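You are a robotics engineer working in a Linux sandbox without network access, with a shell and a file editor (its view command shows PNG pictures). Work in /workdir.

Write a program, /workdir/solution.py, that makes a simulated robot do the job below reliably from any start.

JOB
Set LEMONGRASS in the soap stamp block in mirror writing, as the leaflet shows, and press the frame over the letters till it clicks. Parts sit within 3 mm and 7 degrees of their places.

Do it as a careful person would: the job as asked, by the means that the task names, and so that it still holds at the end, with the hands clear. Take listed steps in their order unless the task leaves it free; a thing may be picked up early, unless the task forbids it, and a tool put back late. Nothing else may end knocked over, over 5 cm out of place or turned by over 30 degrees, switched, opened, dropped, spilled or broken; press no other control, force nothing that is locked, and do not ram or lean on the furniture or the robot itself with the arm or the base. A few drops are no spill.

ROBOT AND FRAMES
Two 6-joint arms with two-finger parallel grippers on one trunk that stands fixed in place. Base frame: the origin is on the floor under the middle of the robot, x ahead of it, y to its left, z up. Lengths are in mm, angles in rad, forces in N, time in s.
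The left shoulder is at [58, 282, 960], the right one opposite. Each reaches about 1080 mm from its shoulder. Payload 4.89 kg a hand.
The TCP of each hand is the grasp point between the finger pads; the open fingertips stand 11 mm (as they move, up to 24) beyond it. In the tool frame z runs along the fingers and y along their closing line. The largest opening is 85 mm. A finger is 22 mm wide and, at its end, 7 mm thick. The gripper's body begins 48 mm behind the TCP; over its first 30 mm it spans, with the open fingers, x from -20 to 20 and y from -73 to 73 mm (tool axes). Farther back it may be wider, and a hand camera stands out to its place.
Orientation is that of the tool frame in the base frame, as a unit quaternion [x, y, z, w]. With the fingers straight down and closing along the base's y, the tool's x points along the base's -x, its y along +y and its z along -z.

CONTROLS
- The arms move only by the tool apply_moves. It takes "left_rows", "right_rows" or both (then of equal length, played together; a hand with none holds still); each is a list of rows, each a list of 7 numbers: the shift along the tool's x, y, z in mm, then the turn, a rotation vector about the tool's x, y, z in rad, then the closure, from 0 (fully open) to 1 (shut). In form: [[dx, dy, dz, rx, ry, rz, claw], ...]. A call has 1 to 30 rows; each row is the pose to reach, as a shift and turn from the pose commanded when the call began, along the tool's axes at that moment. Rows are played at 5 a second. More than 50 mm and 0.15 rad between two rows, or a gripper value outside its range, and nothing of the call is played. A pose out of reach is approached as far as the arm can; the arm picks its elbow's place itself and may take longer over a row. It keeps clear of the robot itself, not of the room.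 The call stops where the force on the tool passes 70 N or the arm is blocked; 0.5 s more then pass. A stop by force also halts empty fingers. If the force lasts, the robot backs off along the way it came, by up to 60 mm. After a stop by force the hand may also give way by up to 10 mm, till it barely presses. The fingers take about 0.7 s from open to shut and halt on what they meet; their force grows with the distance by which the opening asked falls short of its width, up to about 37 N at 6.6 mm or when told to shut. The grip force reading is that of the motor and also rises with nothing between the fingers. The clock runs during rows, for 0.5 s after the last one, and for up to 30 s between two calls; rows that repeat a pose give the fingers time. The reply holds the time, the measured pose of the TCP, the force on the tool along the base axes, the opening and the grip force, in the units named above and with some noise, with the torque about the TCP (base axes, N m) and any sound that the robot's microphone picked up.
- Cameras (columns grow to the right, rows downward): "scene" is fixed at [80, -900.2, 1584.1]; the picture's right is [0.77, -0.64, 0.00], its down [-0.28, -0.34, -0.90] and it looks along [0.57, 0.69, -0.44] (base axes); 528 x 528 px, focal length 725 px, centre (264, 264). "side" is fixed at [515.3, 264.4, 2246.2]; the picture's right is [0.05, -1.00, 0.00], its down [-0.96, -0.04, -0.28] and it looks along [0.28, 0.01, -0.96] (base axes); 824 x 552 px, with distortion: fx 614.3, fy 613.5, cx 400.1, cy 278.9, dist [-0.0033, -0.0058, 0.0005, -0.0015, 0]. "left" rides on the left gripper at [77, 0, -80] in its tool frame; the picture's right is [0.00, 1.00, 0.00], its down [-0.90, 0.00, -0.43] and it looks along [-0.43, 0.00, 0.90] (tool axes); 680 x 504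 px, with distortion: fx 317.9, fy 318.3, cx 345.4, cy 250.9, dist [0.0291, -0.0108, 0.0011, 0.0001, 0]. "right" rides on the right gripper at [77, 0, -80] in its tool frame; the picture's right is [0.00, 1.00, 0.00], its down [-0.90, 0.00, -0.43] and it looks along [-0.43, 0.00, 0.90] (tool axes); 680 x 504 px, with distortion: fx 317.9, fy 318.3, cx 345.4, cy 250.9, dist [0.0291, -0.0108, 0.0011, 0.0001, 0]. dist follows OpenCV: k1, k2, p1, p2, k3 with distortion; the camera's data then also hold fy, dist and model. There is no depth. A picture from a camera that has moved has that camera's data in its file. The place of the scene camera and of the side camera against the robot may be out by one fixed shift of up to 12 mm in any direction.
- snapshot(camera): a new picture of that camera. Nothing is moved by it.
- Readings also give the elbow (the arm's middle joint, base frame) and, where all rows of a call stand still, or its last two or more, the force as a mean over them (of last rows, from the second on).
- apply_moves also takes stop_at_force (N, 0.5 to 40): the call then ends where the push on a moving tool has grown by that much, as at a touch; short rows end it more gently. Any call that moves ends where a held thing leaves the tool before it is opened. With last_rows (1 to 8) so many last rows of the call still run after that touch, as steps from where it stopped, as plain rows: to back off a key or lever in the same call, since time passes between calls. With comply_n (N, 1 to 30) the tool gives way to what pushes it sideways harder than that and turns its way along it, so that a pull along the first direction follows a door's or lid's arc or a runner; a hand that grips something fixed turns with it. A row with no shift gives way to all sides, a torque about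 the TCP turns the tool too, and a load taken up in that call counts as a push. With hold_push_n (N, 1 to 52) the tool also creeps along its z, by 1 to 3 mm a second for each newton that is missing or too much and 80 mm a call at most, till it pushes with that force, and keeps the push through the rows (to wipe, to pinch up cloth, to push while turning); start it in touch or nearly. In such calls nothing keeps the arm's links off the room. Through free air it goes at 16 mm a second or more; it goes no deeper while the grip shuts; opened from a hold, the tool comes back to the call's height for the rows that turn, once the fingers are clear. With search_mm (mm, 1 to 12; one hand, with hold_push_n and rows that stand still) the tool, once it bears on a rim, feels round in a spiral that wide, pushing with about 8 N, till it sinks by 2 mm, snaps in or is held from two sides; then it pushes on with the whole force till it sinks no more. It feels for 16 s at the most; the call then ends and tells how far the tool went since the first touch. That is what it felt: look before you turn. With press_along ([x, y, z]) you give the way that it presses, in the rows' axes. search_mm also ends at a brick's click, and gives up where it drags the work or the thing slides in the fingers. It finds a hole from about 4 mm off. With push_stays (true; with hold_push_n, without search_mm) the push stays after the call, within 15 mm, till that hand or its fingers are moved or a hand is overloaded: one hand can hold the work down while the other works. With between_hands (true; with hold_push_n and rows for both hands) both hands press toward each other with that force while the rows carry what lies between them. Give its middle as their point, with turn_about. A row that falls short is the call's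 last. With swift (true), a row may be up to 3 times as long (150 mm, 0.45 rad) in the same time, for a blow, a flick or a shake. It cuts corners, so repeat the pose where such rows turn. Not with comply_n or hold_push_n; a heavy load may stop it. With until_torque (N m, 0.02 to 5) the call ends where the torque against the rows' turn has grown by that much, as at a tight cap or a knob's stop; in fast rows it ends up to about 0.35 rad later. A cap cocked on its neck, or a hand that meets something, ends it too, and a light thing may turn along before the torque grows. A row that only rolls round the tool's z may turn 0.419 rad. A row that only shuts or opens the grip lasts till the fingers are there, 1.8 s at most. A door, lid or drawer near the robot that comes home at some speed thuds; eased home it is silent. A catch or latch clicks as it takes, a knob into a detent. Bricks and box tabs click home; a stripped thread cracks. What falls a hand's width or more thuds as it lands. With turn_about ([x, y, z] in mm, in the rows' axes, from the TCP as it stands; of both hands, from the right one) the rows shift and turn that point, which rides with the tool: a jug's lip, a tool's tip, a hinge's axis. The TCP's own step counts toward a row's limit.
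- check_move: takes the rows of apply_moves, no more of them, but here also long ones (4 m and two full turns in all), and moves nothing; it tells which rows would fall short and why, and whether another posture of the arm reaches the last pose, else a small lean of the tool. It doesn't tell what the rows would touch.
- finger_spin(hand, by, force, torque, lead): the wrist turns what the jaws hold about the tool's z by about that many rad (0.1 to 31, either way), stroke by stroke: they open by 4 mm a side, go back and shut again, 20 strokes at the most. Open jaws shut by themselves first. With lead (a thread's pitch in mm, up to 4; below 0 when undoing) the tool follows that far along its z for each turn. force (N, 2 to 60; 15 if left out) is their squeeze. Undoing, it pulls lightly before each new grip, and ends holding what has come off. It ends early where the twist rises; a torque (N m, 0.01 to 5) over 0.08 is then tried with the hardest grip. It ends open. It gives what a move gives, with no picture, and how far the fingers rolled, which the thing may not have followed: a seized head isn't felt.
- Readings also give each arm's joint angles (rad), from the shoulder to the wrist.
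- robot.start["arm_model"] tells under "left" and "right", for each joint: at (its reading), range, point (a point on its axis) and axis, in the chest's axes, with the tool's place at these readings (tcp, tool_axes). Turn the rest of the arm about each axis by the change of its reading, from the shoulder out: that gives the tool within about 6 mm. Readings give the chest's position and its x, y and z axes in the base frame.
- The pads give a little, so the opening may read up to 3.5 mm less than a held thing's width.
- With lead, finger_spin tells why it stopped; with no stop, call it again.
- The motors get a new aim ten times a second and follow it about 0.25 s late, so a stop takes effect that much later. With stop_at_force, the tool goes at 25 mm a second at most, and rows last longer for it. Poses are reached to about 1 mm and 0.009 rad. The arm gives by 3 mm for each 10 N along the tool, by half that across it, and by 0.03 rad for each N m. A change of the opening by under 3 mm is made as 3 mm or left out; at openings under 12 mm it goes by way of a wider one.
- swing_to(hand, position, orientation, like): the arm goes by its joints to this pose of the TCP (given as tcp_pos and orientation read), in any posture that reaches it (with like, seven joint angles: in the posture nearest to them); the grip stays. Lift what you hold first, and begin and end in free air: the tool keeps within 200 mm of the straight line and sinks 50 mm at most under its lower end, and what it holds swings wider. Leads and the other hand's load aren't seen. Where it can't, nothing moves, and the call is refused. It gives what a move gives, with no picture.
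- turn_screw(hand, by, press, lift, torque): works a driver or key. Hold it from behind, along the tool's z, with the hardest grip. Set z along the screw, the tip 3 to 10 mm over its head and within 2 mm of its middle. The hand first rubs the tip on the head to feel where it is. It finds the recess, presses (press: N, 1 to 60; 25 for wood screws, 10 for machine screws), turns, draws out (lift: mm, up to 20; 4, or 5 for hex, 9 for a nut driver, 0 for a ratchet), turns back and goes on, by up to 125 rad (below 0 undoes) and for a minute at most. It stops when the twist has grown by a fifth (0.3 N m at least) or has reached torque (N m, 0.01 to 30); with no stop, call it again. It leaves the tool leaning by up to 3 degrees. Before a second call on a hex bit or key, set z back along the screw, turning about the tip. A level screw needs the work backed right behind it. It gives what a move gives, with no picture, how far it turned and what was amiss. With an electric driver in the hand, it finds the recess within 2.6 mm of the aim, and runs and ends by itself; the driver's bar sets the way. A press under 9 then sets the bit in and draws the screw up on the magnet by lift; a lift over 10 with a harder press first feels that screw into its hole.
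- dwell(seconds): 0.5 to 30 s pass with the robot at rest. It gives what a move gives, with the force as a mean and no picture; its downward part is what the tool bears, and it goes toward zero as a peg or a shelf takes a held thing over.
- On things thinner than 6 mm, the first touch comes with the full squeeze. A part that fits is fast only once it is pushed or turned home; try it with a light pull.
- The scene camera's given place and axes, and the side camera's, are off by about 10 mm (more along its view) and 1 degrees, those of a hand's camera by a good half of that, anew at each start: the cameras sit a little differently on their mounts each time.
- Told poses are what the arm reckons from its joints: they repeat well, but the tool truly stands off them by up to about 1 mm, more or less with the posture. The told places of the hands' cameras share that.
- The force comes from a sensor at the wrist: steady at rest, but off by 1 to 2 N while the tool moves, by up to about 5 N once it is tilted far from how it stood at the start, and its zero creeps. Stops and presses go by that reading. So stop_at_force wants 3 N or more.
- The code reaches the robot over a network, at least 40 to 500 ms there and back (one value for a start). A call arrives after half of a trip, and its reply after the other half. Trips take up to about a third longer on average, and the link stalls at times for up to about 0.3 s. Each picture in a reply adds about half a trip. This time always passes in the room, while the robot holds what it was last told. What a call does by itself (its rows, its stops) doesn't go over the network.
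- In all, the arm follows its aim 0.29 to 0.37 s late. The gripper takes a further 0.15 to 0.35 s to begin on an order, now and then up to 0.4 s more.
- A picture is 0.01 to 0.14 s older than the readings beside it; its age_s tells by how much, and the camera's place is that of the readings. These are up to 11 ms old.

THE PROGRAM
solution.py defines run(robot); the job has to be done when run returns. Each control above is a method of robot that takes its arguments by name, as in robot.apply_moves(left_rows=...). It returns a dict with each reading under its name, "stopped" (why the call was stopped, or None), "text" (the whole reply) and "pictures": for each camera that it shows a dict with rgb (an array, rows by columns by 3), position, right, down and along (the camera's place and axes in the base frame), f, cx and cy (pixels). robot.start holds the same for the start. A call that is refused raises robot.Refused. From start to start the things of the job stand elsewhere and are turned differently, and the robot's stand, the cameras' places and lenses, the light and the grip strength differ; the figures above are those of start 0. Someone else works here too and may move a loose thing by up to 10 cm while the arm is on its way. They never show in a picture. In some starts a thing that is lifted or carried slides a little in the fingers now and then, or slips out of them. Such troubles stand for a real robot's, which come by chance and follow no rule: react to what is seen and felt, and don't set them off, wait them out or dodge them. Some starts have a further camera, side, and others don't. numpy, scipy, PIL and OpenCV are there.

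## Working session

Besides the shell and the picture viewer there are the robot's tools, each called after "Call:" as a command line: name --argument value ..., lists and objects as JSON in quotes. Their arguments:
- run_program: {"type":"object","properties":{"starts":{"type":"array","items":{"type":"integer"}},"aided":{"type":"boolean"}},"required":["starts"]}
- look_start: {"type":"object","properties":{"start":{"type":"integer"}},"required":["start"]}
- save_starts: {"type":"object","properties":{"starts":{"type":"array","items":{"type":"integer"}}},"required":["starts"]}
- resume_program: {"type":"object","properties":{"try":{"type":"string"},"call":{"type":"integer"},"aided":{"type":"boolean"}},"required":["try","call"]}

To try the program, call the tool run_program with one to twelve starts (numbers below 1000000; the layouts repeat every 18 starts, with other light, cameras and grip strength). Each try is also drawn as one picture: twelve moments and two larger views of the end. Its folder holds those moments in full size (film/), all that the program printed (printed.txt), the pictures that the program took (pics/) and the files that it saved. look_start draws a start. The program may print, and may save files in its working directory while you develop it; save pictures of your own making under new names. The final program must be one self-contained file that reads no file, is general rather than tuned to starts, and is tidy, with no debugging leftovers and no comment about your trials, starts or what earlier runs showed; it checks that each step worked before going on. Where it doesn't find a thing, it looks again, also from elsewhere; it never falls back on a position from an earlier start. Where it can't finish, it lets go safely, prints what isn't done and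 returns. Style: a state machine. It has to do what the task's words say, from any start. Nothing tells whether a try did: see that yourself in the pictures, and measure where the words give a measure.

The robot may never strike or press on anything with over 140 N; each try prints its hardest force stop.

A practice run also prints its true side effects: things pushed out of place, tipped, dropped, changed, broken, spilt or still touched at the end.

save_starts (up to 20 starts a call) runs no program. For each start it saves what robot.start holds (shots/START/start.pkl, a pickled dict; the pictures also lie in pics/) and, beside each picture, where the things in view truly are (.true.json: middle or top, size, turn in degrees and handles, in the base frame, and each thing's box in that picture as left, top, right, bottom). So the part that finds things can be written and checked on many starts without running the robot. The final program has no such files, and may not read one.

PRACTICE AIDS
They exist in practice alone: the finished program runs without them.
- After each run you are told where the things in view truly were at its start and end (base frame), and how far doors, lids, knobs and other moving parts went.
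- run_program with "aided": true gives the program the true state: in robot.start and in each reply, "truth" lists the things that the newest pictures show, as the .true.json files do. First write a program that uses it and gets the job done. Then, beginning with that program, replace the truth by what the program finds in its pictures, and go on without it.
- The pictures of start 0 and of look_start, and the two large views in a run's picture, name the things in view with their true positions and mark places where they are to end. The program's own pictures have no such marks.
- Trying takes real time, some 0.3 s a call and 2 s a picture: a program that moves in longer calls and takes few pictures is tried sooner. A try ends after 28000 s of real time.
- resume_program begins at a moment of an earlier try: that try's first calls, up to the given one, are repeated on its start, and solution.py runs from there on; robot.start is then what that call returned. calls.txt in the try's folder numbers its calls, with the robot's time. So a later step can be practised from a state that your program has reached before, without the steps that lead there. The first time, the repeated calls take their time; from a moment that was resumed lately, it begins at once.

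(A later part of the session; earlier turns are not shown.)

```bash
cd /workdir && sed -n 620,1220p solution.py
```

```text
            vector[columns[:6]] -= fit.stiffness * fit.change
        if camera_of:
            matrix[size:, size:] += np.diag(CAMERA_STIFFNESS)
            vector[size:] -= CAMERA_STIFFNESS * untwist(camera_of.camera_error)
            step = np.linalg.solve(matrix, vector)
            camera_of.camera_error = camera_of.camera_error @ twist(step[size:])
        else:
            step = np.linalg.solve(matrix[:size, :size], vector[:size])
        for index, fit in enumerate(fits):
            fit.change = fit.change + step[6 * index:6 * index + 6]
    return fits


def leverage(axes, points, slopes):
    """How a small shift and turn along these axes moves the points across their edges."""
    return np.hstack([slopes @ axes[:3, :3], np.cross(points - axes[:3, 3], slopes) @ axes[:3, :3]])


def refit(models, pose, views, spread, reaches=(4, 3, 2, 2), **options):
    return adjust([Fit(models, pose, spread, **options)], views, reaches)[0]



# ---------------------------------------------------------------- finding the parts


def sightings(views, material, level, height, lengths, widths):
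    """Poses of the patches of a material that have this size at this height; the most often seen first."""
    poses = []
    for view in views:
        mask = cv2.GaussianBlur(view.tone(material), (0, 0), 0.8) > level
        for contour in cv2.findContours(mask.astype(np.uint8), cv2.RETR_EXTERNAL, cv2.CHAIN_APPROX_NONE)[0]:
            if len(contour) < 60 or view.margin(contour[:, 0]).min() < -8:
                continue
            rim = view.ground(contour[:, 0].astype(float), height)
            centre, (length, width), degrees = cv2.minAreaRect(rim[:, :2].astype(np.float32))
            if length < width:
                length, width, degrees = width, length, degrees + 90
            if lengths[0] < length < lengths[1] and widths[0] < width < widths[1]:
                poses.append(shift(*centre, height) @ turn(Z, degrees % 180 - 180))
    found = []
    while poses:
        places, ways = np.array(poses)[:, :3, 3], np.array(poses)[:, :3, 0]
        near = (np.linalg.norm(places[:, None] - places, axis=2) < 30) & (abs(ways @ ways.T) > 0.97)
        best = np.argmax(near.sum(1) - places[:, 0] / 1000)
        found.append(shift(*np.median(places[near[best]], axis=0) - places[best]) @ poses[best])
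        poses = [pose for pose, taken in zip(poses, near[best]) if not taken]
    return found


def gather(views, material, points):
    """For each view, a material's tone at these points; NaN where it does not see them."""
    pixels = (view.project(points) for view in views)
    return np.array([np.where(view.margin(there) > 3, view.tone(material, there), np.nan)
                     for view, there in zip(views, pixels)], np.float32)


def mean_seen(values, axis=None):
    """Mean of the values that were seen; 0 where there are none."""
    return np.nansum(values, axis) / np.maximum(np.isfinite(values).sum(axis), 1)


def grid(xs, ys, z=0.0):
    return np.stack(np.broadcast_arrays(np.asarray(xs)[None], np.asarray(ys)[:, None], z), -1)


def sight_block(views, table, before):
    """The block's rough pose from its stripe; the sockets tell on which side of the stripe it lies.
    As the frame may lie on the stripe, the pose from before is given for a closer look if none is seen."""
    stripes = sightings(views, "red", 0.22, table + BLOCK_HEIGHT, (175, 225), (0, 14))
    stripes = [pose for pose in stripes if before is None or pose[0, 3] < before[0, 3] + 130]
    if not stripes:
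        return before
    ways = [stripes[0] @ turn(Z, degrees) @ shift(y=-STRIPE.boxes[0, :, 1].mean()) for degrees in (0, 180)]
    if before is not None:
        return max(ways, key=lambda pose: pose[:3, 0] @ before[:3, 0])

    def ripple(pose):
        xs = np.arange(-80, 80, 2.0)
        darkness = gather(views, "black", carry(pose, grid(xs, np.arange(-8, 9, 2.0))))
        return abs(np.nan_to_num(darkness - mean_seen(darkness, 2)[..., None]) @ np.exp(2j * np.pi * xs / PITCH)).sum()

    return max(ways, key=ripple)


def sight_frames(views, floor, block):
    """Rough poses of the frame, if it lies on something of this height."""
    frames = sightings(views, "teal", 0.2, floor + 9, (165, 215), (26, 58))
    return [raised(pose, -9) for pose in frames if pose[0, 3] < block[0, 3] + 110]


def find_frame(views, bench):
    """The best fit of the frame: in its tray, on the table, over the letters, or else leaning on something."""
    def best(poses, spread, reaches):
        fits = (refit(FRAME, pose, views, spread, reaches, others=bench.row_solids()) for pose in poses)
        return max(fits, key=lambda fit: fit.score)

    guesses = [pose for height in (0, TRAY_FLOOR, BLOCK_HEIGHT, 2 * BLOCK_HEIGHT)
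               for pose in sight_frames(views, bench.table + height, bench.block)[:1]] + [bench.block]
    views = best_views(views, guesses[0][:3, 3], 6)
    level = best(guesses, (6, 6, 1, 0, 0, 3), (8, 6, 4, 3, 2, 2))
    leaning = best([pose @ turn(X, roll) for pose in guesses for roll in (-22, 0, 22)],
                   (8, 8, 10, 8, 8, 4), (16, 12, 8, 6, 4, 3, 2, 2))
    return leaning if leaning.score > level.score + 0.08 else level


def find_holders(views, table):
    places = sightings(views, "wood", 0.3, table + HOLDER_HEIGHT - 3, (130, 170), (100, 135))
    fits = [refit(HOLDER, raised(pose, 3), views, (10, 10, 0.5, 0, 0, 6), (8, 6, 4, 3, 2)) for pose in places]
    return [fit.pose for fit in fits if fit.score > 0.35]


def find_leaflet(views, table, block):
    """The leaflet's pose from its outer two prints, set right by the dark line along its foot."""
    def line(pose):
        darkness = gather(views, "black", carry(pose, grid(range(-190, 191, 20), (-4, 0, 4))))
        return mean_seen(darkness[:, 1] - np.maximum(darkness[:, 0], darkness[:, 2]))

    prints = sightings(views, "teal", 0.08, table + PRINT_HEIGHT, (92, 128), (15, 48))
    places = [pose[:3, 3] for pose in prints if 40 < pose[0, 3] - block[0, 3] < 300]
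    for left, right in product(places, repeat=2):
        if abs(left[1] - right[1] - PRINT_SPAN) < 30 and abs(left[0] - right[0]) < 60:
            rough = shift(*(left + right) / 2 - PRINT_HEIGHT * Z) @ turn(Z, heading(right - left))
            return max((rough @ shift(y=back - PRINT_SETBACK) @ turn(Z, degrees)
                        for back, degrees in product(range(-10, 11, 2), range(-4, 5))), key=line)
    return None


def find_edge(views, table, front):
    """How far the table top is seen to reach toward the robot: to the first step in brightness."""
    xs = np.arange(front, front - 200, -2.0)
    darkness = gather(views, "black", grid(xs, np.arange(-350, 351, 10.0), table))
    steps = abs(darkness[..., 3:] - darkness[..., :-3])
    smooth = np.isfinite(steps).any(0) & (mean_seen(steps, 0) < 0.035)
    return xs[np.argmax(np.r_[smooth.mean(0) < 0.4, True])]


@dataclass(eq=False)
class Letter:
    """A letter piece; its name is None until it has been read."""

    pose: np.ndarray
    name: str = None
    in_holder: bool = False
    seated: bool = False
    views: list = field(default_factory=list)

    @property
    def middle(self):
        return (self.pose @ LETTER_MIDDLE)[:3, 3]


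class Bench:
    """What is known of the things on the table."""

    def __init__(self):
        self.table = TABLE_GUESS
        self.edge = self.block = self.frame = self.tray = self.leaflet = None
        self.holders, self.letters = [], []

    @property
    def row(self):
        """The letters that are seated in the block, in the order of the word."""
        return [letter for letter in self.letters if letter.seated]

    @property
    def frame_is_on(self):
        """Whether the frame lies down around the row of letters, either way round."""
        points = corners(box(186, FRAME_WIDTH, (0, FRAME_HEIGHT)))
        misses = (carry(self.block @ turn(Z, degrees), points) - carry(self.frame, points) for degrees in (0, 180))
        return any(np.linalg.norm(miss, axis=1).max() < 5 for miss in misses)

    def row_solids(self):
        return [(LETTER.solid, letter.pose) for letter in self.row]

    def fixtures(self):
        """Boxes and pose of each thing on which a letter may lie."""
        things = [(np.array([BLOCK_BOX]), self.block), (FRAME.boxes, self.frame), (np.array([TRAY_BOX]), self.tray)]
        things += [(HOLDER.boxes, pose) for pose in self.holders]
        return [(boxes, pose) for boxes, pose in things if pose is not None]

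    def without(self, part):
        """The same bench without one letter or without the frame."""
        bench = copy(self)
        bench.letters = [letter for letter in self.letters if letter is not part]
        bench.frame = None if part is self.frame else self.frame
        return bench

    def place_block(self, pose):
        self.block = pose
        for index, letter in enumerate(self.row):
            letter.pose = pose @ socket(index)

    def hiders(self, near):
        """Boxes and pose of the things that may hide a letter whose middle is near this place."""
        letters = [(LETTER.solid, letter.pose) for letter in self.letters
                   if 9 < np.linalg.norm(letter.middle - near) < 80]
        return letters + [(boxes, pose) for boxes, pose in self.fixtures()
                          if np.linalg.norm(pose[:3, 3] - near) < 160]

    def support(self, places):
        """The height of what lies under these places."""
        heights = np.full(places.shape[:-1], self.table)
        for boxes, pose in self.fixtures():
            local = carry(inverse(pose), places)[..., :2]
            for low, high in boxes:
                over = ((local > low[:2]) & (local < high[:2])).all(-1)
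                heights[over] = np.maximum(heights[over], pose[2, 3] + high[2])
        return heights

    def solids(self):
        """All that the hand has to keep clear of, the table first."""
        solids = [cuboids([box((0, 2000), 3000, (self.table - 100, self.table))])]
        solids += [pose @ cuboids(boxes) for boxes, pose in self.fixtures()]
        solids += [letter.pose @ LETTER.cuboids for letter in self.letters]
        if self.leaflet is not None:
            solids += [self.leaflet @ LEAFLET, self.leaflet @ BEHIND_LEAFLET]
        return np.vstack(solids)

# ---------------------------------------------------------------- finding and reading the letters

GOOD_FIT, GOOD_READING = 0.45, 0.7


def best_views(views, place, count, steepest=65):
    """The nearest views of a place that look at it from different sides."""
    def way(view):
        return view.camera[:3, 3] - place

    chosen = []
    for view in sorted(views, key=lambda view: np.linalg.norm(way(view))):
        if (len(chosen) < count and angle(unit(way(view)), Z) < steepest and view.sees(place[None], 25)[0]
                and all(angle(unit(way(view)), unit(way(other))) > 14 for other in chosen)):
            chosen.append(view)
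    return chosen


@lru_cache(maxsize=None)
def glyph(name):
    """A glyph over the letter's own x and y, at 2 pixels a millimetre."""
    image = np.zeros((170, 140), np.uint8)
    strokes = [np.round(np.array(stroke) * (-10, 10) + (70, 85)).astype(np.int32) for stroke in STROKES[name]]
    cv2.polylines(image, strokes, False, 255, round(10 * STROKE_WIDTH))
    return cv2.GaussianBlur(cv2.resize(image, (28, 34), interpolation=cv2.INTER_AREA).astype(np.float32), (0, 0), 0.8)


def is_upright(pose):
    return angle(pose[:3, 2], Z) < 8


def read(pose, views):
    """The glyph's name, or None if it is unclear, and the letter's pose with y toward the glyph's top."""
    face = pose @ shift(z=GLYPH_TOP - 0.4)
    points = carry(face, grid(np.arange(-7.75, 8, 0.5), np.arange(-9.25, 9.5, 0.5)))
    views = [view for view in views if angle(unit(view.camera[:3, 3] - face[:3, 3]), face[:3, 2]) < 52]
    if not views or not is_upright(pose) or mean_seen(gather(views, "ink", points)) < 0.2:
        return None, pose
    image = mean_seen(gather(views, "gold", points), 0).astype(np.float32)
    ways = [(pose, image), (pose @ turn(Z, 180), image[::-1, ::-1].copy())]
    # A glyph that looks alike both ways round is taken to stand with its top away from the robot.
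    readings = sorted(((cv2.matchTemplate(turned, glyph(name), cv2.TM_CCOEFF_NORMED).max() + 0.005 * way[0, 1],
                        name, way) for name in STROKES for way, turned in ways), key=lambda reading: -reading[0])
    score, name, way = readings[0]
    rival = next(reading[0] for reading in readings if reading[1] != name)
    return (name, way) if score > GOOD_READING and score > rival + 0.04 else (None, pose)


def refit_letter(pose, views, hiders, spread, reaches=(4, 3, 2, 2)):
    return refit(LETTER, pose, views, spread, reaches, axes=shift(*(pose @ LETTER_MIDDLE)[:3, 3]), others=hiders)


def contrast(pose, views, hiders):
    """The best place near this pose for a letter's outline, and how well it parts dark from light there."""
    shifts = grid(np.arange(-8, 8.1, 1.6), np.arange(-8, 8.1, 1.6)).reshape(-1, 3)
    middle, falls = (pose @ LETTER_MIDDLE)[:3, 3], [np.zeros((len(shifts), 20))]
    for view in views:
        _, pixels, normals = outline(LETTER, pose, view, hiders)
        moved = (view.project(middle + shifts) - view.project(middle))[:, None] + pixels
        inside, outside = (view.tone("black", moved + way * normals) for way in (-2, 2))
        falls.append((inside - outside).clip(-0.3, 0.3) * (inside > 0.5))
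    scores = np.hstack(falls).mean(1)
    return scores.max(), shift(*shifts[scores.argmax()]) @ pose


def seek_letter(place, views, hiders):
    """The best fit of a letter that rests in any way near this place, without lying in another thing."""
    solids = np.vstack([np.zeros((0, 4, 4))] + [pose @ cuboids(boxes) for boxes, pose in hiders])

    def merit(fit):
        return fit.score if gaps(fit.pose @ LETTER.cuboids, solids) > -3 else 0.0

    guesses = [contrast(shift(*place) @ turn(Z, yaw) @ stance, views, hiders)
               for stance, turns in ((UPRIGHT, 180), (FLAT, 360), (ON_EDGE, 360)) for yaw in range(0, turns, 15)]
    guesses = [pose for _, pose in sorted(guesses, key=lambda guess: -guess[0])[:8]]
    best = max((refit_letter(pose, views, hiders, (3, 3, 0.3, 0, 0, 10), (5, 4, 3, 2, 2))
                for pose in guesses), key=merit)
    if merit(best) < 0.6:
        leaning = max((refit_letter(pose, views, hiders, (5, 5, 5, 25, 25, 15), (10, 8, 6, 5, 4, 3, 2, 2))
                       for pose in guesses), key=merit)
        best = leaning if merit(leaning) > merit(best) + 0.1 else best
    return best.pose if merit(best) > GOOD_FIT else None


def dark_places(views, bench):
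    """Places where all pictures show something of a letter's size that is not yet known."""
    xs, ys = np.arange(bench.edge, bench.leaflet[0, 3] + 70, 2.5), np.arange(-520, 520, 2.5)
    places = grid(xs, ys)
    places[..., 2] = bench.support(places)
    votes = cv2.GaussianBlur(mean_seen(gather(views, "ink", places + 10 * Z), 0), (0, 0), 1.6)
< truncated lines 310-312 >
...:
        votes[np.linalg.norm(places - letter.middle, axis=2) < 21] = 0
    found = []
    while votes.max() > 0.6 and len(found) < 16:
        distances = np.linalg.norm(places[..., :2] - places.reshape(-1, 3)[votes.argmax(), :2], axis=2)
        weights = (distances < 13) * (votes - 0.45).clip(0)
        found.append(np.r_[np.tensordot(weights, places[..., :2]) / weights.sum(), places[distances == 0][0, 2]])
        votes[np.linalg.norm(places[..., :2] - found[-1][:2], axis=2) < 19] = 0
        votes[distances < 13] = 0
    return found


def is_set_right(name, pose, block, index):
    """Whether a letter that was read in a socket is the right one, with its foot toward the stripe."""
    return name == WORD[index] and (name in "NOS" or pose[:3, 1] @ block[:3, 1] > 0)


def block_letters(views, block, known):
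    """The letters in the sockets. Those that are right from the first one on count as seated,
    and so many as are known to be seated may be hidden."""
    letters, in_order = [], True
    for index, wanted in enumerate(WORD):
        seat = block @ socket(index)
        near = best_views(views, seat[:3, 3] + GLYPH_TOP * Z, 3)
        name, pose = read(seat, near)
        in_order = in_order and (is_set_right(name, pose, block, index) or (index < known and name is None))
        if in_order:
            letters.append(Letter(seat, wanted, seated=True))
        elif name:
            letters.append(Letter(pose, name, views=near))
    return letters


def slotted_letters(views, holder):
    letters = []
    for x, y in HOLDER_SLOTS:
        pose = holder @ shift(x, y, -PEG_TOP)
        near = best_views(views, pose[:3, 3] + BODY_TOP * Z, 4)
        fit = refit_letter(pose, near, [(HOLDER.boxes, holder)], (1, 1, 0.3, 0, 0, 2), (3, 2, 2))
        if fit.score > GOOD_FIT:
            name, pose = read(fit.pose, near)
            letters.append(Letter(pose, name, in_holder=True, views=near))
    return letters

# ---------------------------------------------------------------- keeping clear

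WRIST_CUBE = np.diag([52, 52, 52, 1.0])


def gaps(moving, solids, far=15.0):
    """For each set of moving cuboids, its least distance from the solids, up to far; below 0 if they meet."""
    flat = moving.reshape(-1, 4, 4)
    spans = [abs(group[:, :3, :3]).sum(2) for group in (flat, solids)]
    ways = flat[:, None, :3, 3] - solids[:, :3, 3]
    ours, theirs = np.nonzero((abs(ways) < spans[0][:, None] + spans[1] + far).all(2))
    one, other = flat[ours, :3, :3], solids[theirs, :3, :3]
    first, second = unit(one.swapaxes(1, 2)), unit(other.swapaxes(1, 2))
    lines = unit(np.hstack([first, second, np.cross(first[:, :, None], second[:, None]).reshape(-1, 9, 3) + 1e-6]))
    between = abs(lines @ ways[ours, theirs, :, None])[..., 0] - abs(lines @ one).sum(2) - abs(lines @ other).sum(2)
    least = np.full(len(flat), far)
    np.minimum.at(least, ours, between.max(1))
    return least.reshape(moving.shape[:-2]).min(-1)


def room(arm, poses, hand, solids, spare=0.0):
    """The least distance of hand and wrist from the solids over these tool poses; -1 if out of reach."""
    postures = [arm.posture(pose, spare) for pose in poses]
    if any(posture is None for posture in postures):
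        return -1.0
    wrists = np.array([shift(*point) @ WRIST_CUBE for _, points in postures for point in points])
    return min(gaps(np.array(poses)[:, None] @ hand, solids).min(), gaps(wrists, solids))


def route(arm, start, goal, hand, solids):
    """Tool poses from start to goal that keep well clear, by way of a higher or nearer line if need be."""
    for back, up in ((0, 0), (0, 30), (0, 70), (60, 70), (130, 110), (220, 160)):
        detour = shift(-back, 0, up)
        middle = arm.line(detour @ start, detour @ goal)
        if middle is None or room(arm, [detour @ start, *middle], hand, solids) < 8:
            continue
        if not up:
            return middle
        out, home = straight(start, detour @ start, 25), straight(detour @ goal, goal, 25)
        if room(arm, out + home, hand, solids) > 1:
            return out + middle + home
    return None


def viewpoint(arm, target, yaw, lean, distance):
    """The tool pose at which the hand camera sees the target a little above the middle of its picture."""
    pose = turn(Z, yaw) @ turn(Y, -lean) @ DOWN
    return shift(*target - carry(pose, np.array([77, 0, -80]) + distance * np.array([-0.25, 0, 0.97]))) @ pose


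# ---------------------------------------------------------------- choosing grips and places

HOVER, STEEPEST, SPARE = 50.0, 57.0, 0.09
LEAST_GAP, LEAST_AREA, PRESS_WIDTH = 0.8, 28, 24.0
PAD_PLACES = np.array([(across, 0, deep) for across in np.arange(-16, 16.1, 1.0) for deep in np.arange(-8, 12.1, 1.0)])


@dataclass
class Move:
    """One arm takes a part from its pose to a goal; the grip is the tool's pose in the part's frame."""

    arm: Arm
    grip: np.ndarray
    width: float
    pose: np.ndarray
    goal: np.ndarray


def grips(faces, pose, goal, here, there, leans):
    """Merit and grip for each way of leaning the hand that is clear of the solids here and there."""
    up = pose[2, :3]
    if abs(up @ faces.closing) > 0.72:
        return
    down = unit((up @ faces.closing) * faces.closing - up)
    for closing, lean in product((faces.closing, -faces.closing), leans):
        axes = shift(*faces.middle)
        axes[:3, :3] = np.c_[np.cross(closing, down), closing, down]
        axes = axes @ turn(Y, lean)
        tilts = np.array([angle((end @ axes)[:3, 2], -Z) for end in (pose, goal)])
        if tilts.max() > STEEPEST:
            continue
        points = carry(inverse(axes), faces.points)
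        under = (abs(points[:, 0] - PAD_PLACES[:, :1]) < PAD_HALF) & (points[:, 2] < PAD_PLACES[:, 2:])
        area = under.sum(1)
        strain = ((tilts / 55) ** 2 + (tilts / 55) ** 6).sum()
        merit = np.sqrt(area.clip(0, 200) / 40) - 0.012 * abs(PAD_PLACES[:, 0]) - strain
        tools = np.tile(axes, (len(area), 1, 1))
        tools[:, :3, 3] = carry(axes, PAD_PLACES - tip_length(faces.width) * Z)
        keep = area >= LEAST_AREA
        whole = gripping_solids(faces.width)
        for end, hand, solids in ((np.eye(4), pad_solids(faces.width), faces.wider),
                                  (pose, whole, here), (goal, whole, there)):
            gap = gaps((end @ tools[keep])[:, None] @ hand, solids, 3.0)
            merit[keep] -= 1.2 * (1 - gap / 3) ** 2
            keep[keep] = gap > LEAST_GAP
        if keep.any():
            best = np.argmax(np.where(keep, merit, -np.inf))
            yield merit[best] + faces.merit, tools[best], faces.width


def can_work(arm, tool, width, solids, gap=LEAST_GAP):
    """Whether the arm can come down to this tool pose from above."""
    return room(arm, [tool, raised(tool, HOVER)], gripping_solids(width), solids, SPARE) > gap


def plan_fitting(arms, faces, pose, goal, solids, camera_way):
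    """The best move of a part to its seat, if there is one; the camera is better on one side."""
    options = [(merit + 0.5 * (goal @ grip)[:3, 0] @ camera_way, grip, width)
               for merit, grip, width in grips(faces, pose, goal, solids, solids, range(-30, 31, 6))]
    for _, grip, width in sorted(options, key=lambda option: -option[0]):
        for arm in sorted(arms, key=lambda arm: np.linalg.norm(arm.base - (pose + goal)[:3, 3] / 2)):
            if all(can_work(arm, end @ grip, width, solids) for end in (pose, goal)):
                return Move(arm, grip, width, pose, goal)
    return None


def free_spots(bench, solids, near, size=(54, 54)):
    """Places on the table with room all round, those first that lie near and toward the middle."""
    xs, ys = np.arange(bench.edge + 50, bench.block[0, 3], 18), np.arange(-432, 433, 18)
    places = grid(xs, ys, bench.table).reshape(-1, 3)
    yards = np.array([shift(*place) for place in places])[:, None] @ cuboids([box(*size, (1, 40))])
    gap = gaps(yards, solids[1:])
    cost = 0.5 * np.linalg.norm(places - near, axis=1) + abs(places[:, 1]) + places[:, 0] - 4 * gap
    return places[np.argsort(np.where(gap > 0, cost, np.inf))[:np.count_nonzero(gap > 0)]]


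def resting_goals(arm, grip, width, stance, spots, solids):
    """Poses on these spots at which the arm can set down what it holds; the easiest turns first."""
    for spot in spots:
        goals = [shift(*spot) @ turn(Z, yaw) @ stance for yaw in range(0, 360, 20)]
        postures = [(arm.posture(goal @ grip, SPARE), goal) for goal in goals]
        ranked = sorted((pair for pair in postures if pair[0]), key=lambda pair: effort(pair[0][0]))
        for _, goal in ranked:
            if can_work(arm, goal @ grip, width, solids[1:], 8) and can_work(arm, goal @ grip, width, solids):
                yield goal


def effort(joints):
    """How far these joint angles lie from an easy posture."""
    return (abs(joints[2:] - np.radians((90, 60, 90, 0))) * (1, 0.6, 0.6, 0.3)).sum()


def plan_setting_down(arms, pose, stance, bench, solids, serves=None):
    """The best move of a letter to a free spot, where it rests in this stance and serves the next step."""
    spots = free_spots(bench, solids, pose[:3, 3])
    leans = range(-56, 57, 4 if stance is UPRIGHT and not is_upright(pose) else 14)
    options = [option for faces in LETTER_FACES
               for option in grips(faces, pose, shift(1000, 0, bench.table) @ stance, solids, solids[:1], leans)]
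    tries = 0
    for _, grip, width in sorted(options, key=lambda option: -option[0]):
        for arm in sorted(arms, key=lambda arm: np.linalg.norm(arm.base - pose[:3, 3])):
            if not can_work(arm, pose @ grip, width, solids):
                continue
            for goal in islice(resting_goals(arm, grip, width, stance, spots[:60], solids), 0, 24, 3):
                tries += 1
                if serves is None or serves(goal):
                    return Move(arm, grip, width, pose, goal)
                if tries > 20:
                    return None
    return None


def stance_of(pose):
    """The letter's pose over the origin if it were set down as nearly as can be as it lies now."""
    stances = [UPRIGHT] + [stance @ turn(Z, degrees) for stance in (FLAT, ON_EDGE) for degrees in (0, 180)]
    return max(stances, key=lambda stance: stance[2, :3] @ pose[2, :3])


def plan_letter(arms, bench, letter, seat):
    """The next move that brings a letter on: into its socket, onto its peg, or out to where there is room."""
    solids = bench.without(letter).solids()

    def seating(pose):
        return plan_fitting(arms, HEAD_AND_FOOT, pose, bench.block @ socket(seat), solids, -bench.block[:3, 0])

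    def standing(pose):
        return plan_setting_down(arms, pose, UPRIGHT, bench, solids, None if seat is None else seating)

    return ((seat is not None and seating(letter.pose)) or standing(letter.pose)
            or plan_setting_down(arms, letter.pose, stance_of(letter.pose), bench, solids, standing))


def push_ways(letter, bench, solids):
    """The straight ways on which a hemmed-in letter can slide to where it has more room; the best first."""
    own, lengths, options = raised(letter.pose, 2) @ LETTER.cuboids, np.arange(0, 100, 5), []
    for degrees in range(0, 360, 10):
        ways = lengths[:, None] * turn(Z, degrees)[:3, 0]
        gap = gaps(np.array([shift(*way) for way in ways])[:, None] @ own, solids[1:], 20)
        tightest = np.minimum.accumulate(gap)
        merit = gap + tightest.clip(max=3) - 0.05 * lengths
        merit[(tightest < min(gap[0], 0) - 2) | (letter.middle[0] + ways[:, 0] < bench.edge + 35)] = -np.inf
        if gap[merit.argmax()] > gap[0] + 3:
            options.append((merit.max(), ways[merit.argmax()]))
    return [way for _, way in sorted(options, key=lambda option: -option[0])]


def plan_push(arms, bench, letter):
    """An arm, and the tool poses between which its shut fingers push a letter into the open; or None."""
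    solids, hand = bench.without(letter).solids(), hand_solids(0)
    floor = min(carry(letter.pose, corners(a_box))[:, 2].min() for a_box in LETTER.solid)
    for way, lean, spin in product(push_ways(letter, bench, solids), (0, 15, 30), (90, -90, 0, 180)):
        tool = turn(Y, -lean) @ turn(Z, heading(way) + spin) @ DOWN @ shift(z=-tip_length(0))
        tool = shift(*letter.middle[:2], floor + 4 + PAD_HALF * np.sin(np.radians(lean))) @ tool
        backs = np.array([shift(*-back * unit(way)) @ tool for back in range(14, 60, 2)])
        start = backs[np.argmax(gaps(backs[:, None] @ hand, letter.pose @ LETTER.cuboids) > 3)]
        poses = [raised(start, HOVER), start, *straight(start, shift(*way + 3 * unit(way)) @ start, 8)]
        for arm in sorted(arms, key=lambda arm: np.linalg.norm(arm.base - letter.middle)):
            if room(arm, poses, hand, solids, SPARE) > 1.5:
                return arm, start, poses[-1]
    return None


def either_way(place, pose):
    """A place for the frame both ways round, the lesser turn from this pose first."""
    return sorted((place @ turn(Z, degrees) for degrees in (0, 180)), key=lambda goal: apart(goal, pose)[1])


def frame_rests(bench, solids, pose):
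    """Poses at which the frame can be laid down: in its tray, or else on the table."""
    places = [shift(*spot) @ turn(Z, 90) for spot in free_spots(bench, solids, pose[:3, 3], (80, 210))[:40:4]]
    if bench.tray is not None and gaps(raised(bench.tray, 4) @ FRAME.cuboids, solids) > 0:
        places.insert(0, bench.tray)
    return [goal for place in places for goal in either_way(place, pose)]


def plan_frame(arms, bench):
    """The move that brings the frame over the letters; if it is hemmed in, by one bar to where it has room."""
    pose, solids = bench.frame, bench.without(bench.frame).solids()
    options = [(FRAME_SIDES, goal) for goal in either_way(bench.block, pose)]
    options += [(bar, goal) for goal in frame_rests(bench, solids, pose) for bar in FRAME_BARS
                if apart(goal, pose)[0] > 15]
    moves = (plan_fitting(arms, faces, pose, goal, solids, np.zeros(3)) for faces, goal in options)
    return next(filter(None, moves), None)


def plan_press(arms, bench, along):
    """An arm, and the tool pose at which its two fingertips stand on the frame's long bars."""
    solids = bench.without(bench.frame).solids()
    for lean in range(0, 31, 6):
        height = FRAME_HEIGHT + 1.5 + PAD_HALF * np.sin(np.radians(lean))
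        tools = [bench.block @ shift(along, 0, height) @ turn(Y, way * lean) @ turn(Z, degrees) @ DOWN
                 @ shift(z=-tip_length(PRESS_WIDTH)) for way, degrees in product((1, -1), (0, 180))]
        for arm, tool in sorted(product(arms, tools), key=lambda pair: sum(apart(pair[0].pose, pair[1]))):
            if room(arm, [tool, raised(tool, HOVER)], hand_solids(PRESS_WIDTH), solids, SPARE) > LEAST_GAP:
                return arm, tool
    raise Trouble("the hands cannot press on the frame")
```

```bash
cd /workdir && cat src/h_job.py
```

```text
# ---------------------------------------------------------------- the job


class State(Enum):
    SURVEY = auto()
    CALIBRATE = auto()
    TAKE_STOCK = auto()
    CHOOSE = auto()
    PICK_LETTER = auto()
    SET_DOWN = auto()
    PUSH_OUT = auto()
    SEAT_LETTER = auto()
    CHECK_ROW = auto()
    PICK_FRAME = auto()
    FIT_FRAME = auto()
    PRESS_FRAME = auto()
    CHECK_STAMP = auto()
    RECOVER = auto()
    GIVE_UP = auto()
    DONE = auto()


MOST_TROUBLES, MOST_MOVES, MOST_PRESS_ROUNDS = 14, 70, 3
SURVEY_STANDS = [(590, 1200), (540, 1230), (630, 1210), (560, 1160)]
CALIBRATION_LOOKS = [(-90, -5, 230), (-45, 15, 240), (0, -15, 220), (40, 5, 180), (85, 5, 230)]
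NUDGES = [(0, 0), (-1.2, 0), (0, 1.3), (0, -1.3), (1.2, 0)]
PRESS_PLACES, PRESS_FORCES = (0, 50, -50), (25, 38, 52)


class Job:
    """Each state is a method of the same name that does its step, checks it and names the next state."""

    def __init__(self, robot):
        self.link = Link(robot)
        self.arms = [Arm(self.link, name) for name in ("left", "right")]
        self.bench = Bench()
        self.views = []
        self.letter = self.move = self.push = None
        self.holding = self.row_checked = self.frame_lifted = False
        self.troubles = self.moves = self.press_rounds = self.attempt = self.letters_set = 0

    def run(self):
        state = State.SURVEY
        while state is not State.DONE:
            try:
                state = getattr(self, state.name.lower())()
            except Trouble as trouble:
                print(f"{state.name}: {trouble}")
                self.troubles += 1
                if state is State.GIVE_UP:
                    return
                state = State.RECOVER if self.troubles <= MOST_TROUBLES else State.GIVE_UP

    # ------------------------------------------------------------ moving and looking

    def path(self, arm, goal):
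        hand = hand_solids(round(arm.width))
        if self.holding and arm is self.move.arm:
            hand = np.vstack([hand, inverse(self.move.grip) @ self.model.cuboids])
        return route(arm, arm.pose, goal, hand, self.bench.solids())

    def go(self, arm, goal):
        """Bring one hand to a pose in free air, with the other one out of its way."""
        for other in self.arms:
            if other is not arm and apart(other.pose, other.rest)[0] > 20:
                self.travel(other, other.rest)
        self.travel(arm, goal)

    def travel(self, arm, goal):
        path = self.path(arm, goal)
        if path is None:
            raise Trouble(f"no clear way for the {arm.name} arm")
        arm.follow(path)

    def park(self):
        self.go(self.arms[0], self.arms[0].rest)

    def look_at(self, arm, target, yaw, lean, distance):
        """Take a picture of a place, from farther back if need be; gives a list of one view or none."""
        for more_lean, farther in ((0, 0), (12, 0), (12, 40), (24, 40), (36, 40)):
            pose = viewpoint(arm, target, yaw, lean + more_lean, distance + farther)
            if self.path(arm, pose) is not None:
                self.go(arm, pose)
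                return [arm.look()]
        return []

    def look_around(self, arm, target, distance=185):
        """Pictures of a place from three sides."""
        if arm.width < OPEN_WIDTH - 5:
            arm.set_width(OPEN_WIDTH)
        swing = 75 - 15 * (self.troubles % 3)
        yaws = (-swing, 0, swing) if arm.pose[1, 0] > 0 else (swing, 0, -swing)
        return [view for yaw in yaws for view in self.look_at(arm, target, yaw, 6, distance)]

    def nearest_arm(self, place):
        return min(self.arms, key=lambda arm: np.linalg.norm(arm.base - place))

    def views_of(self, arm):
        return [view for view in self.views if view.arm is arm]

    @property
    def model(self):
        return FRAME if self.letter is None else LETTER

    # ------------------------------------------------------------ finding the things

    def survey(self):
        """Look over the whole bench for the block, the frame and the leaflet."""
        bench, self.views = self.bench, []
        ahead, height = SURVEY_STANDS[self.troubles % len(SURVEY_STANDS)]
        for arm in self.arms:
            for aside, lean in ((290, 12), (70, 12), (70, 36)):
                self.go(arm, shift(ahead, aside * arm.side, height) @ turn(Y, -lean) @ DOWN)
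                self.views.append(arm.look())
            if bench.block is not None:
                self.views += self.look_at(arm, bench.block[:3, 3], -90 * arm.side, 0, 270)
        block = sight_block(self.views, bench.table, bench.block)
        if block is None:
            raise Trouble("the block was not found")
        leaflet = find_leaflet(self.views, bench.table, block)
        if leaflet is None:
            raise Trouble("the leaflet was not found")
        bench.block, bench.leaflet = block, leaflet
        return State.TAKE_STOCK if all(arm.calibrated for arm in self.arms) else State.CALIBRATE

    def calibrate(self):
        """Find how each camera truly sits on its hand, from the stripe and the frame seen from many sides."""
        bench, heights = self.bench, []
        frames = sight_frames(self.views, bench.table + TRAY_FLOOR, bench.block)
        if not frames:
            raise Trouble("the frame was not found")
        bench.frame = frames[0]
        for arm in reversed(self.arms):
            middle = (bench.block + bench.frame)[:3, 3] / 2
            for yaw, lean, distance in CALIBRATION_LOOKS:
                self.views += self.look_at(arm, middle, yaw * arm.side, lean, distance)
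            arm.calibrated, arm.camera_error = False, np.eye(4)
            self.fit_camera(arm, 15)
            heights.append(bench.block[2, 3])
        # Each arm alone is least sure of the height, so both cameras are then set to the mean.
        bench.block[2, 3], bench.table = np.mean(heights), np.mean(heights) - BLOCK_HEIGHT
        for arm in self.arms:
            self.fit_camera(arm, 0)
        return State.TAKE_STOCK

    def fit_camera(self, arm, height_spread):
        bench = self.bench
        fits = [Fit(STRIPE, bench.block, (20, 20, height_spread, 0, 0, 9)),
                Fit(FRAME, bench.frame, (20, 20, 15, 0, 0, 9))]
        stripe, frame = adjust(fits, self.views_of(arm), (18, 14, 10, 7, 5, 3, 2, 2), camera_of=arm)
        dbg("cal", arm.name, untwist(arm.camera_error) * [1, 1, 1, 57, 57, 57], stripe, frame)
        arm.calibrated = stripe.score > 0.7 and frame.score > 0.35
        if not arm.calibrated:
            arm.camera_error = np.eye(4)
            raise Trouble(f"the pictures of the {arm.name} camera do not agree")
        bench.block, bench.frame = stripe.pose, frame.pose

    def take_stock(self):
        """Place the block, the frame and the holders, and find and read every letter."""
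        bench, views = self.bench, self.views
        bench.place_block(raised(bench.block, bench.table + BLOCK_HEIGHT - bench.block[2, 3]))
        bench.letters, bench.holders = bench.row, find_holders(views, bench.table)
        self.look_closer([pose[:3, 3] for pose in bench.holders] + [bench.block[:3, 3]] * (self.moves > 0), 205)
        frame = find_frame(views, bench)
        if frame.score < 0.3:
            raise Trouble("the frame was not found")
        bench.frame, bench.holders = frame.pose, find_holders(views, bench.table)
        own = self.views_of(self.nearest_arm(bench.block[:3, 3]))
        self.measure_block(own, (8, 8, 0, 0, 0, 4), [(FRAME.solid, bench.frame)])
        if not self.frame_lifted and abs(bench.frame[2, 3] - bench.table - TRAY_FLOOR) < 2:
            bench.tray = bench.frame
        if bench.edge is None:
            bench.edge = find_edge(views, bench.table, min(bench.frame[0, 3], bench.block[0, 3]))
        leaflet = find_leaflet(views, bench.table, bench.block)
        bench.leaflet = bench.leaflet if leaflet is None else leaflet
        covered = apart(bench.frame, bench.block)[0] < 45 and not bench.frame_is_on
        bench.letters = block_letters([] if covered else views, bench.block, self.letters_set)
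        bench.letters += [letter for holder in bench.holders for letter in slotted_letters(views, holder)]
        self.look_closer([place + 10 * Z for place in dark_places(views, bench)], 185)
        for place in dark_places(views, bench):
            self.note_letter(place, views)
        self.letters_set = len(bench.row)
        dbg("letters:", " ".join((letter.name or "?") + "*" * letter.seated for letter in bench.letters))
        return State.CHOOSE

    def look_closer(self, targets, distance):
        for target in sorted(targets, key=lambda target: -target[1]):
            near = [view for view in best_views(self.views, target, 3, 48)
                    if np.linalg.norm(view.camera[:3, 3] - target) < distance + 45]
            if len(near) < 3:
                self.views += self.look_around(self.nearest_arm(target), target, distance)

    def note_letter(self, place, views):
        """Add the loose letter that these views show near a place to the bench; tells whether there is one."""
        views = best_views(views, place + 10 * Z, 4)
        pose = seek_letter(place, views, self.bench.hiders(place + 10 * Z)) if len(views) > 1 else None
        if pose is not None:
            name, pose = read(pose, views)
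            self.bench.letters.append(Letter(pose, name, views=views))
        return pose is not None

    def choose(self):
        """Take the next letter of the word; failing that, one that is unread or one that crowds it."""
        bench = self.bench
        seat = len(bench.row)
        self.moves += 1
        if self.moves > MOST_MOVES:
            return State.GIVE_UP
        if seat == len(WORD):
            if bench.frame_is_on:
                return State.CHECK_STAMP if self.link.clicked else State.PRESS_FRAME
            return State.PICK_FRAME if self.row_checked else State.CHECK_ROW

        def near(places, distance):
            return [letter for letter in others
                    if any(1 < np.linalg.norm(letter.middle - place) < distance for place in places)]

        others = [letter for letter in bench.letters if not letter.seated and letter.name in (*WORD, None)]
        others = [letter for letter in others if letter.name or not letter.in_holder]
        target = (bench.block @ socket(seat) @ LETTER_MIDDLE)[:3, 3]
        wanted = [letter for letter in others if letter.name == WORD[seat]]
        unread = [letter for letter in others if letter.name is None]
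        crowding = near([target] + [letter.middle for letter in wanted + unread], 60) if wanted + unread else []
        in_the_way = near([target + 2 * Z], 24)
        for group in [in_the_way] if in_the_way else [wanted + unread, crowding]:
            for self.letter in group:
                self.move = plan_letter(self.arms, bench, self.letter, seat if self.letter in wanted else None)
                if self.move:
                    return State.PICK_LETTER
            for self.letter in (letter for letter in group if not letter.in_holder):
                self.push = plan_push(self.arms, bench, self.letter)
                if self.push:
                    return State.PUSH_OUT
        raise Trouble(f"no {WORD[seat]} was found that the hands can take")

    # ------------------------------------------------------------ taking and setting down

    def approach(self):
        """Bring the open hand over the part and take a picture."""
        move = self.move
        self.go(move.arm, raised(move.pose @ move.grip, HOVER))
        return move.arm.look()

    def take(self, pose, bench):
        """Grip the part at this pose and lift it; the bench is the one that it leaves behind."""
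        move, arm, solids = self.move, self.move.arm, bench.solids()
        tool, move.pose = pose @ move.grip, pose
        opening = max((move.width + play for play in (12, 8, PLAY)),
                      key=lambda width: min(gaps(tool @ hand_solids(width), solids[1:]), 2.5))
        arm.set_width(opening)
        arm.glide(raised(tool, 32))
        if arm.feel(tool, 6):
            if arm.pose[2, 3] - tool[2, 3] > 2.5:
                raise Trouble("the fingers met something on the way down")
            arm.glide(raised(arm.pose, 1.0))
        arm.set_width(0)
        dbg("take", arm.width, move.width, untwist(inverse(tool) @ arm.pose)[:3], arm.force)
        if not self.grips():
            arm.set_width(opening)
            raise Trouble("the fingers did not close on the part")
        self.bench, self.holding, move.grip = bench, True, inverse(pose) @ arm.pose
        clear = raised(arm.pose, 10)
        arm.follow(straight(arm.pose, clear, 4) + straight(clear, raised(arm.pose, HOVER), 15))
        self.check_grip()

    def grips(self):
        return -3.5 < self.move.arm.width - self.move.width < 2

    def check_grip(self):
        if not self.grips():
            raise Trouble("the part has slipped from the fingers")

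    def check_in_hand(self, view):
        """Measure how the part now sits between the pads."""
        self.check_grip()
        move, tool = self.move, view.tool
        axes = tool @ shift(z=tip_length(move.width) - 6)
        fits = [refit(self.model, tool @ inverse(move.grip), [view], spread, reaches, axes=axes)
                for spread, reaches in (((0.6, 0.3, 0.6, 0.3, 1, 0.3), (3, 2, 2)),
                                        ((2, 0.3, 2.5, 0.3, 6, 0.3), (12, 9, 6, 4, 3, 2, 2)))]
        dbg("in hand", *fits)
        fit = fits[1] if fits[1].score > fits[0].score + 0.1 else fits[0]
        move.grip = inverse(fit.pose) @ tool
        return fit.score > 0.35

    def release(self):
        arm = self.move.arm
        arm.set_width(self.move.width + PLAY + 2)
        self.holding = False
        arm.follow(straight(arm.pose, raised(arm.pose, HOVER), 12))

    def lower_onto_table(self):
        move, arm = self.move, self.move.arm
        if not any(arm.feel(raised(move.goal @ move.grip, -depth), 4) for depth in (5, 15)):
            raise Trouble("the table was not felt")
        pose = arm.pose @ inverse(move.grip)
        dbg("down", untwist(inverse(move.goal) @ pose)[:3], arm.force, self.link.reading["stopped"])
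        if pose[2, 3] - move.goal[2, 3] > 12:
            raise Trouble("something is in the way on the table")
        self.release()
        return shift(*(pose - move.goal)[:2, 3]) @ move.goal

    def set_down(self):
        """Put the held part on its free spot, from where it is looked at and taken anew."""
        move, arm = self.move, self.move.arm
        self.go(arm, raised(move.goal @ move.grip, HOVER))
        planned = move.grip
        self.check_in_hand(arm.look())
        if room(arm, [move.goal @ move.grip], gripping_solids(move.width), self.bench.solids()) < 0:
            move.grip = planned
        arm.glide(raised(move.goal @ move.grip, 30))
        pose = self.lower_onto_table()
        if self.model is FRAME:
            self.bench.frame = pose
            return State.CHOOSE
        return self.find_again(arm, (pose @ LETTER_MIDDLE)[:3, 3])

    # ------------------------------------------------------------ letters

    def pick_letter(self):
        letter, arm, self.attempt = self.letter, self.move.arm, 0
        if abs(arm.width - self.move.width - 26) > 4:
            arm.set_width(self.move.width + 26)
        view = self.approach()
        hiders = self.bench.hiders(letter.middle)
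        now = refit_letter(letter.pose, [view], hiders, (3, 3, 0.2, 0, 0, 5), (6, 4, 3, 2))
        dbg("pick", letter.name, arm.name, now)
        if now.score < 0.35 or np.linalg.norm(now.change[:3]) > 3.5:
            raise Trouble("the letter is no longer where it was")
        views = [view, view] + [old for old in letter.views if old.arm is arm][:3]
        pose = refit_letter(letter.pose, views, hiders, (1.5, 1.5, 0.3, 0, 0, 3), (3, 2, 2)).pose
        if read(pose, [view])[0] not in (None, letter.name) and letter.name:
            raise Trouble("the letter reads differently from close by")
        self.take(pose, self.bench.without(letter))
        seat = self.bench.block @ socket(len(self.bench.row))
        return State.SEAT_LETTER if np.allclose(self.move.goal, seat) else State.SET_DOWN

    def push_out(self):
        """Slide a hemmed-in letter into the open with the shut fingers."""
        arm, start, end = self.push
        self.go(arm, raised(start, HOVER))
        arm.set_width(0)
        if arm.feel(start, 5):
            raise Trouble("the fingers met something on the way down")
        arm.feel(end, 7)
        way = (arm.pose - start)[:3, 3]
        dbg("push", way, (end - start)[:3, 3])
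        arm.follow([shift(*-3 * unit(way)) @ raised(arm.pose, height) for height in range(0, 51, 10)])
        self.bench = self.bench.without(self.letter)
        return self.find_again(arm, self.letter.middle + way - 3 * unit(way))

    def find_again(self, arm, middle):
        """Look how a letter that was just let go has come to rest."""
        views = self.look_around(arm, middle, 170)
        places = [place for place in dark_places(views, self.bench) if np.linalg.norm(place - middle) < 40]
        place = min(places, key=lambda place: np.linalg.norm(place - middle), default=None)
        if place is None or not self.note_letter(place, views):
            raise Trouble("the letter is not where it was left")
        dbg("stands", self.bench.letters[-1].name, self.bench.letters[-1].middle - middle, angle(self.bench.letters[-1].pose[:3, 2], Z))
        return State.CHOOSE

    def measure_block(self, views, spread=(2, 2, 0.1, 0, 0, 1), hiders=()):
        """Set the block's pose right by its stripe and the seated letters, as far as the frame leaves them in view."""
        bench = self.bench
        models = [] if self.holding and self.model is FRAME else [STRIPE]
        if bench.row and (self.holding or not self.row_checked):
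            models.append(row_model(len(bench.row)))
        fit = refit(models, bench.block, views, spread, (8, 5, 3, 2, 2), others=hiders)
        dbg("block", fit)
        if fit.score < 0.45 or fit.count < 25:
            raise Trouble("the block is no longer where it was")
        bench.place_block(fit.pose)

    def aim(self, seat, stand_off):
        """Measure the held part and the block in one picture; gives the tool pose that seats the part."""
        bench, move = self.bench, self.move
        self.go(move.arm, bench.block @ shift(*stand_off) @ seat @ move.grip)
        view = move.arm.look()
        if not self.check_in_hand(view):
            raise Trouble("the part has shifted in the fingers")
        self.measure_block([view], hiders=[(self.model.solid, view.tool @ inverse(move.grip))])
        if room(move.arm, [bench.block @ seat @ move.grip], gripping_solids(move.width), bench.solids()) < 0:
            raise Trouble("the part has slid too far in the fingers")
        return bench.block @ shift(*NUDGES[self.attempt]) @ seat @ move.grip

    def lands(self, tool, force, least, most):
        """Feel down; tells whether the hand came to bear between these heights over the tool pose."""
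        arm = self.move.arm
        touched = arm.feel(raised(tool, least - 0.7 * force), force)
        self.check_grip()
        dbg("lands", touched, untwist(inverse(tool) @ arm.pose)[:3], arm.force)
        return touched and least < arm.pose[2, 3] - tool[2, 3] < most

    def try_again(self, state, tool):
        """Draw the part straight back up for another attempt with a nudge."""
        arm = self.move.arm
        arm.glide(raised(arm.pose, tool[2, 3] + HOVER - arm.pose[2, 3]))
        self.attempt += 1
        dbg("AGAIN", state.name)
        if self.attempt == len(NUDGES):
            raise Trouble("the part does not go into its place")
        return state

    def seat_letter(self):
        """Lower the letter beside its neighbour, then feel the peg down into its socket."""
        bench, arm = self.bench, self.move.arm
        index = len(bench.row)
        tool = self.aim(socket(index), (8, -28 * np.sign(bench.block[0, 1]), HOVER))
        aside = shift(*-2.5 * bench.block[:3, 0]) @ tool
        arm.follow(straight(arm.pose, raised(aside, HOVER - 6), 15) + [raised(aside, 34)])
        if arm.feel(raised(aside, PEG_TOP + 5), 5):
            return self.try_again(State.SEAT_LETTER, tool)
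        arm.glide(raised(tool, PEG_TOP + 2.5))
        if not self.lands(tool, 11, -3, 2.9):
            return self.try_again(State.SEAT_LETTER, tool)
        self.release()
        name, pose = read(bench.block @ socket(index), [arm.look()])
        if not is_set_right(name, pose, bench.block, index):
            raise Trouble("the letter is not seen in its socket")
        bench.letters.append(Letter(bench.block @ socket(index), name, seated=True))
        self.letters_set, self.row_checked = index + 1, False
        dbg("set", WORD[:len(bench.row)])
        return State.CHOOSE

    def read_row(self):
        """Look at the block from three sides; gives the views and how many letters stand right in it."""
        place = self.bench.block[:3, 3]
        views = self.look_around(self.nearest_arm(place), place + 10 * Z, 195)
        self.measure_block(views)
        return views, sum(letter.seated for letter in block_letters(views, self.bench.block, 0))

    def check_row(self):
        self.letters_set = self.read_row()[1]
        self.row_checked = self.letters_set == len(WORD)
        if not self.row_checked:
            raise Trouble("the row does not read as it should")
        return State.PICK_FRAME

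    # ------------------------------------------------------------ the frame

    def pick_frame(self):
        bench, self.letter, self.attempt = self.bench, None, 0
        self.move = move = plan_frame(self.arms, bench)
        if move is None:
            raise Trouble("the hands cannot bring the frame to the block")
        views = self.look_around(move.arm, bench.frame[:3, 3], 200)
        views.append(self.approach())
        fit = refit(FRAME, bench.frame, views, (3, 3, 1, 0.3, 0.3, 2), (6, 4, 3, 2, 2), others=bench.row_solids())
        now = refit(FRAME, fit.pose, views[-1:], (1, 1, 1, 0, 0, 1), others=bench.row_solids())
        dbg("frame", fit, now)
        if min(fit.score, now.score) < 0.3:
            raise Trouble("the frame is no longer where it was")
        self.frame_lifted = True
        self.take(fit.pose, bench.without(bench.frame))
        self.link.clicked = False
        return State.FIT_FRAME if apart(move.goal, bench.block)[0] < 1 else State.SET_DOWN

    def fit_frame(self):
        """Feel the frame down over the row of letters and let go of it."""
        bench, move = self.bench, self.move
        seat = turn(Z, 0 if move.goal[:3, 0] @ bench.block[:3, 0] > 0 else 180)
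        tool = self.aim(seat, (0, 0, HOVER + 5))
        move.arm.glide(raised(tool, 27))
        if move.arm.feel(raised(tool, 11), 5) or not self.lands(tool, 6, -2.5, 5):
            return self.try_again(State.FIT_FRAME, tool)
        self.release()
        bench.frame = bench.block @ seat
        return State.PRESS_FRAME

    def press_frame(self):
        """Press on the frame with the fingertips, harder and harder, till it clicks."""
        for along in PRESS_PLACES:
            arm, tool = plan_press(self.arms, self.bench, along)
            self.go(arm, raised(tool, HOVER - 10))
            arm.set_width(PRESS_WIDTH)
            seat = inverse(self.bench.block) @ tool
            self.measure_block([arm.look()])
            tool = self.bench.block @ seat
            arm.glide(raised(tool, 14))
            touched = arm.feel(raised(tool, -7), 5)
            dbg("on frame", touched, untwist(inverse(tool) @ arm.pose)[:3])
            if not touched or abs(arm.pose[2, 3] - tool[2, 3]) > 3.5:
                raise Trouble("the frame was not felt around the letters")
            for force in PRESS_FORCES:
                if not self.link.clicked:
                    arm.press(force)
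                    dbg("press", force, untwist(inverse(tool) @ arm.pose)[:3], arm.force, self.link.clicked)
            arm.rise(60)
            if self.link.clicked:
                return State.CHECK_STAMP
        self.press_rounds += 1
        if self.press_rounds == MOST_PRESS_ROUNDS:
            return State.GIVE_UP
        raise Trouble("the frame did not click")

    def check_stamp(self):
        """See that the word and the frame are still in place, and take the hands away."""
        bench = self.bench
        views, count = self.read_row()
        frame = find_frame(views, bench)
        bench.frame = frame.pose
        dbg("stamp", count, frame, untwist(inverse(bench.block) @ frame.pose)[:3])
        if frame.score < 0.3 or not bench.frame_is_on or count < len(WORD):
            raise Trouble("the stamp does not look finished")
        self.park()
        print(f"Done: {WORD} is set and the frame has clicked home.")
        return State.DONE

    # ------------------------------------------------------------ trouble

    def let_go(self):
        """Rise clear of the things, put down what is held and open the hands."""
        for arm in self.arms:
            if arm.pose[2, 3] < self.bench.table + 90:
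                arm.rise(self.bench.table + 95 - arm.pose[2, 3])
        move = self.move
        if self.holding and move.arm.width > 4:
            solids, pose = self.bench.solids(), move.arm.pose @ inverse(move.grip)
            if self.model is FRAME:
                goals = (goal for goal in frame_rests(self.bench, solids, pose)
                         if can_work(move.arm, goal @ move.grip, move.width, solids))
            else:
                spots = np.roll(free_spots(self.bench, solids, pose[:3, 3]), -4 * self.troubles, axis=0)
                goals = resting_goals(move.arm, move.grip, move.width, stance_of(pose), spots, solids)
            move.goal = next(goals, move.pose)
            self.go(move.arm, raised(move.goal @ move.grip, HOVER))
            self.lower_onto_table()
        self.holding = False
        self.park()
        for arm in self.arms:
            arm.set_width(OPEN_WIDTH)

    def recover(self):
        self.let_go()
        return State.SURVEY

    def give_up(self):
        frame = "has clicked, but its place is not confirmed" if self.link.clicked else "is not pressed home"
        print(f"Not done: {self.letters_set} of {len(WORD)} letters are set, and the frame {frame}.")
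        self.let_go()
        return State.DONE


def run(robot):
    Job(robot).run()
```

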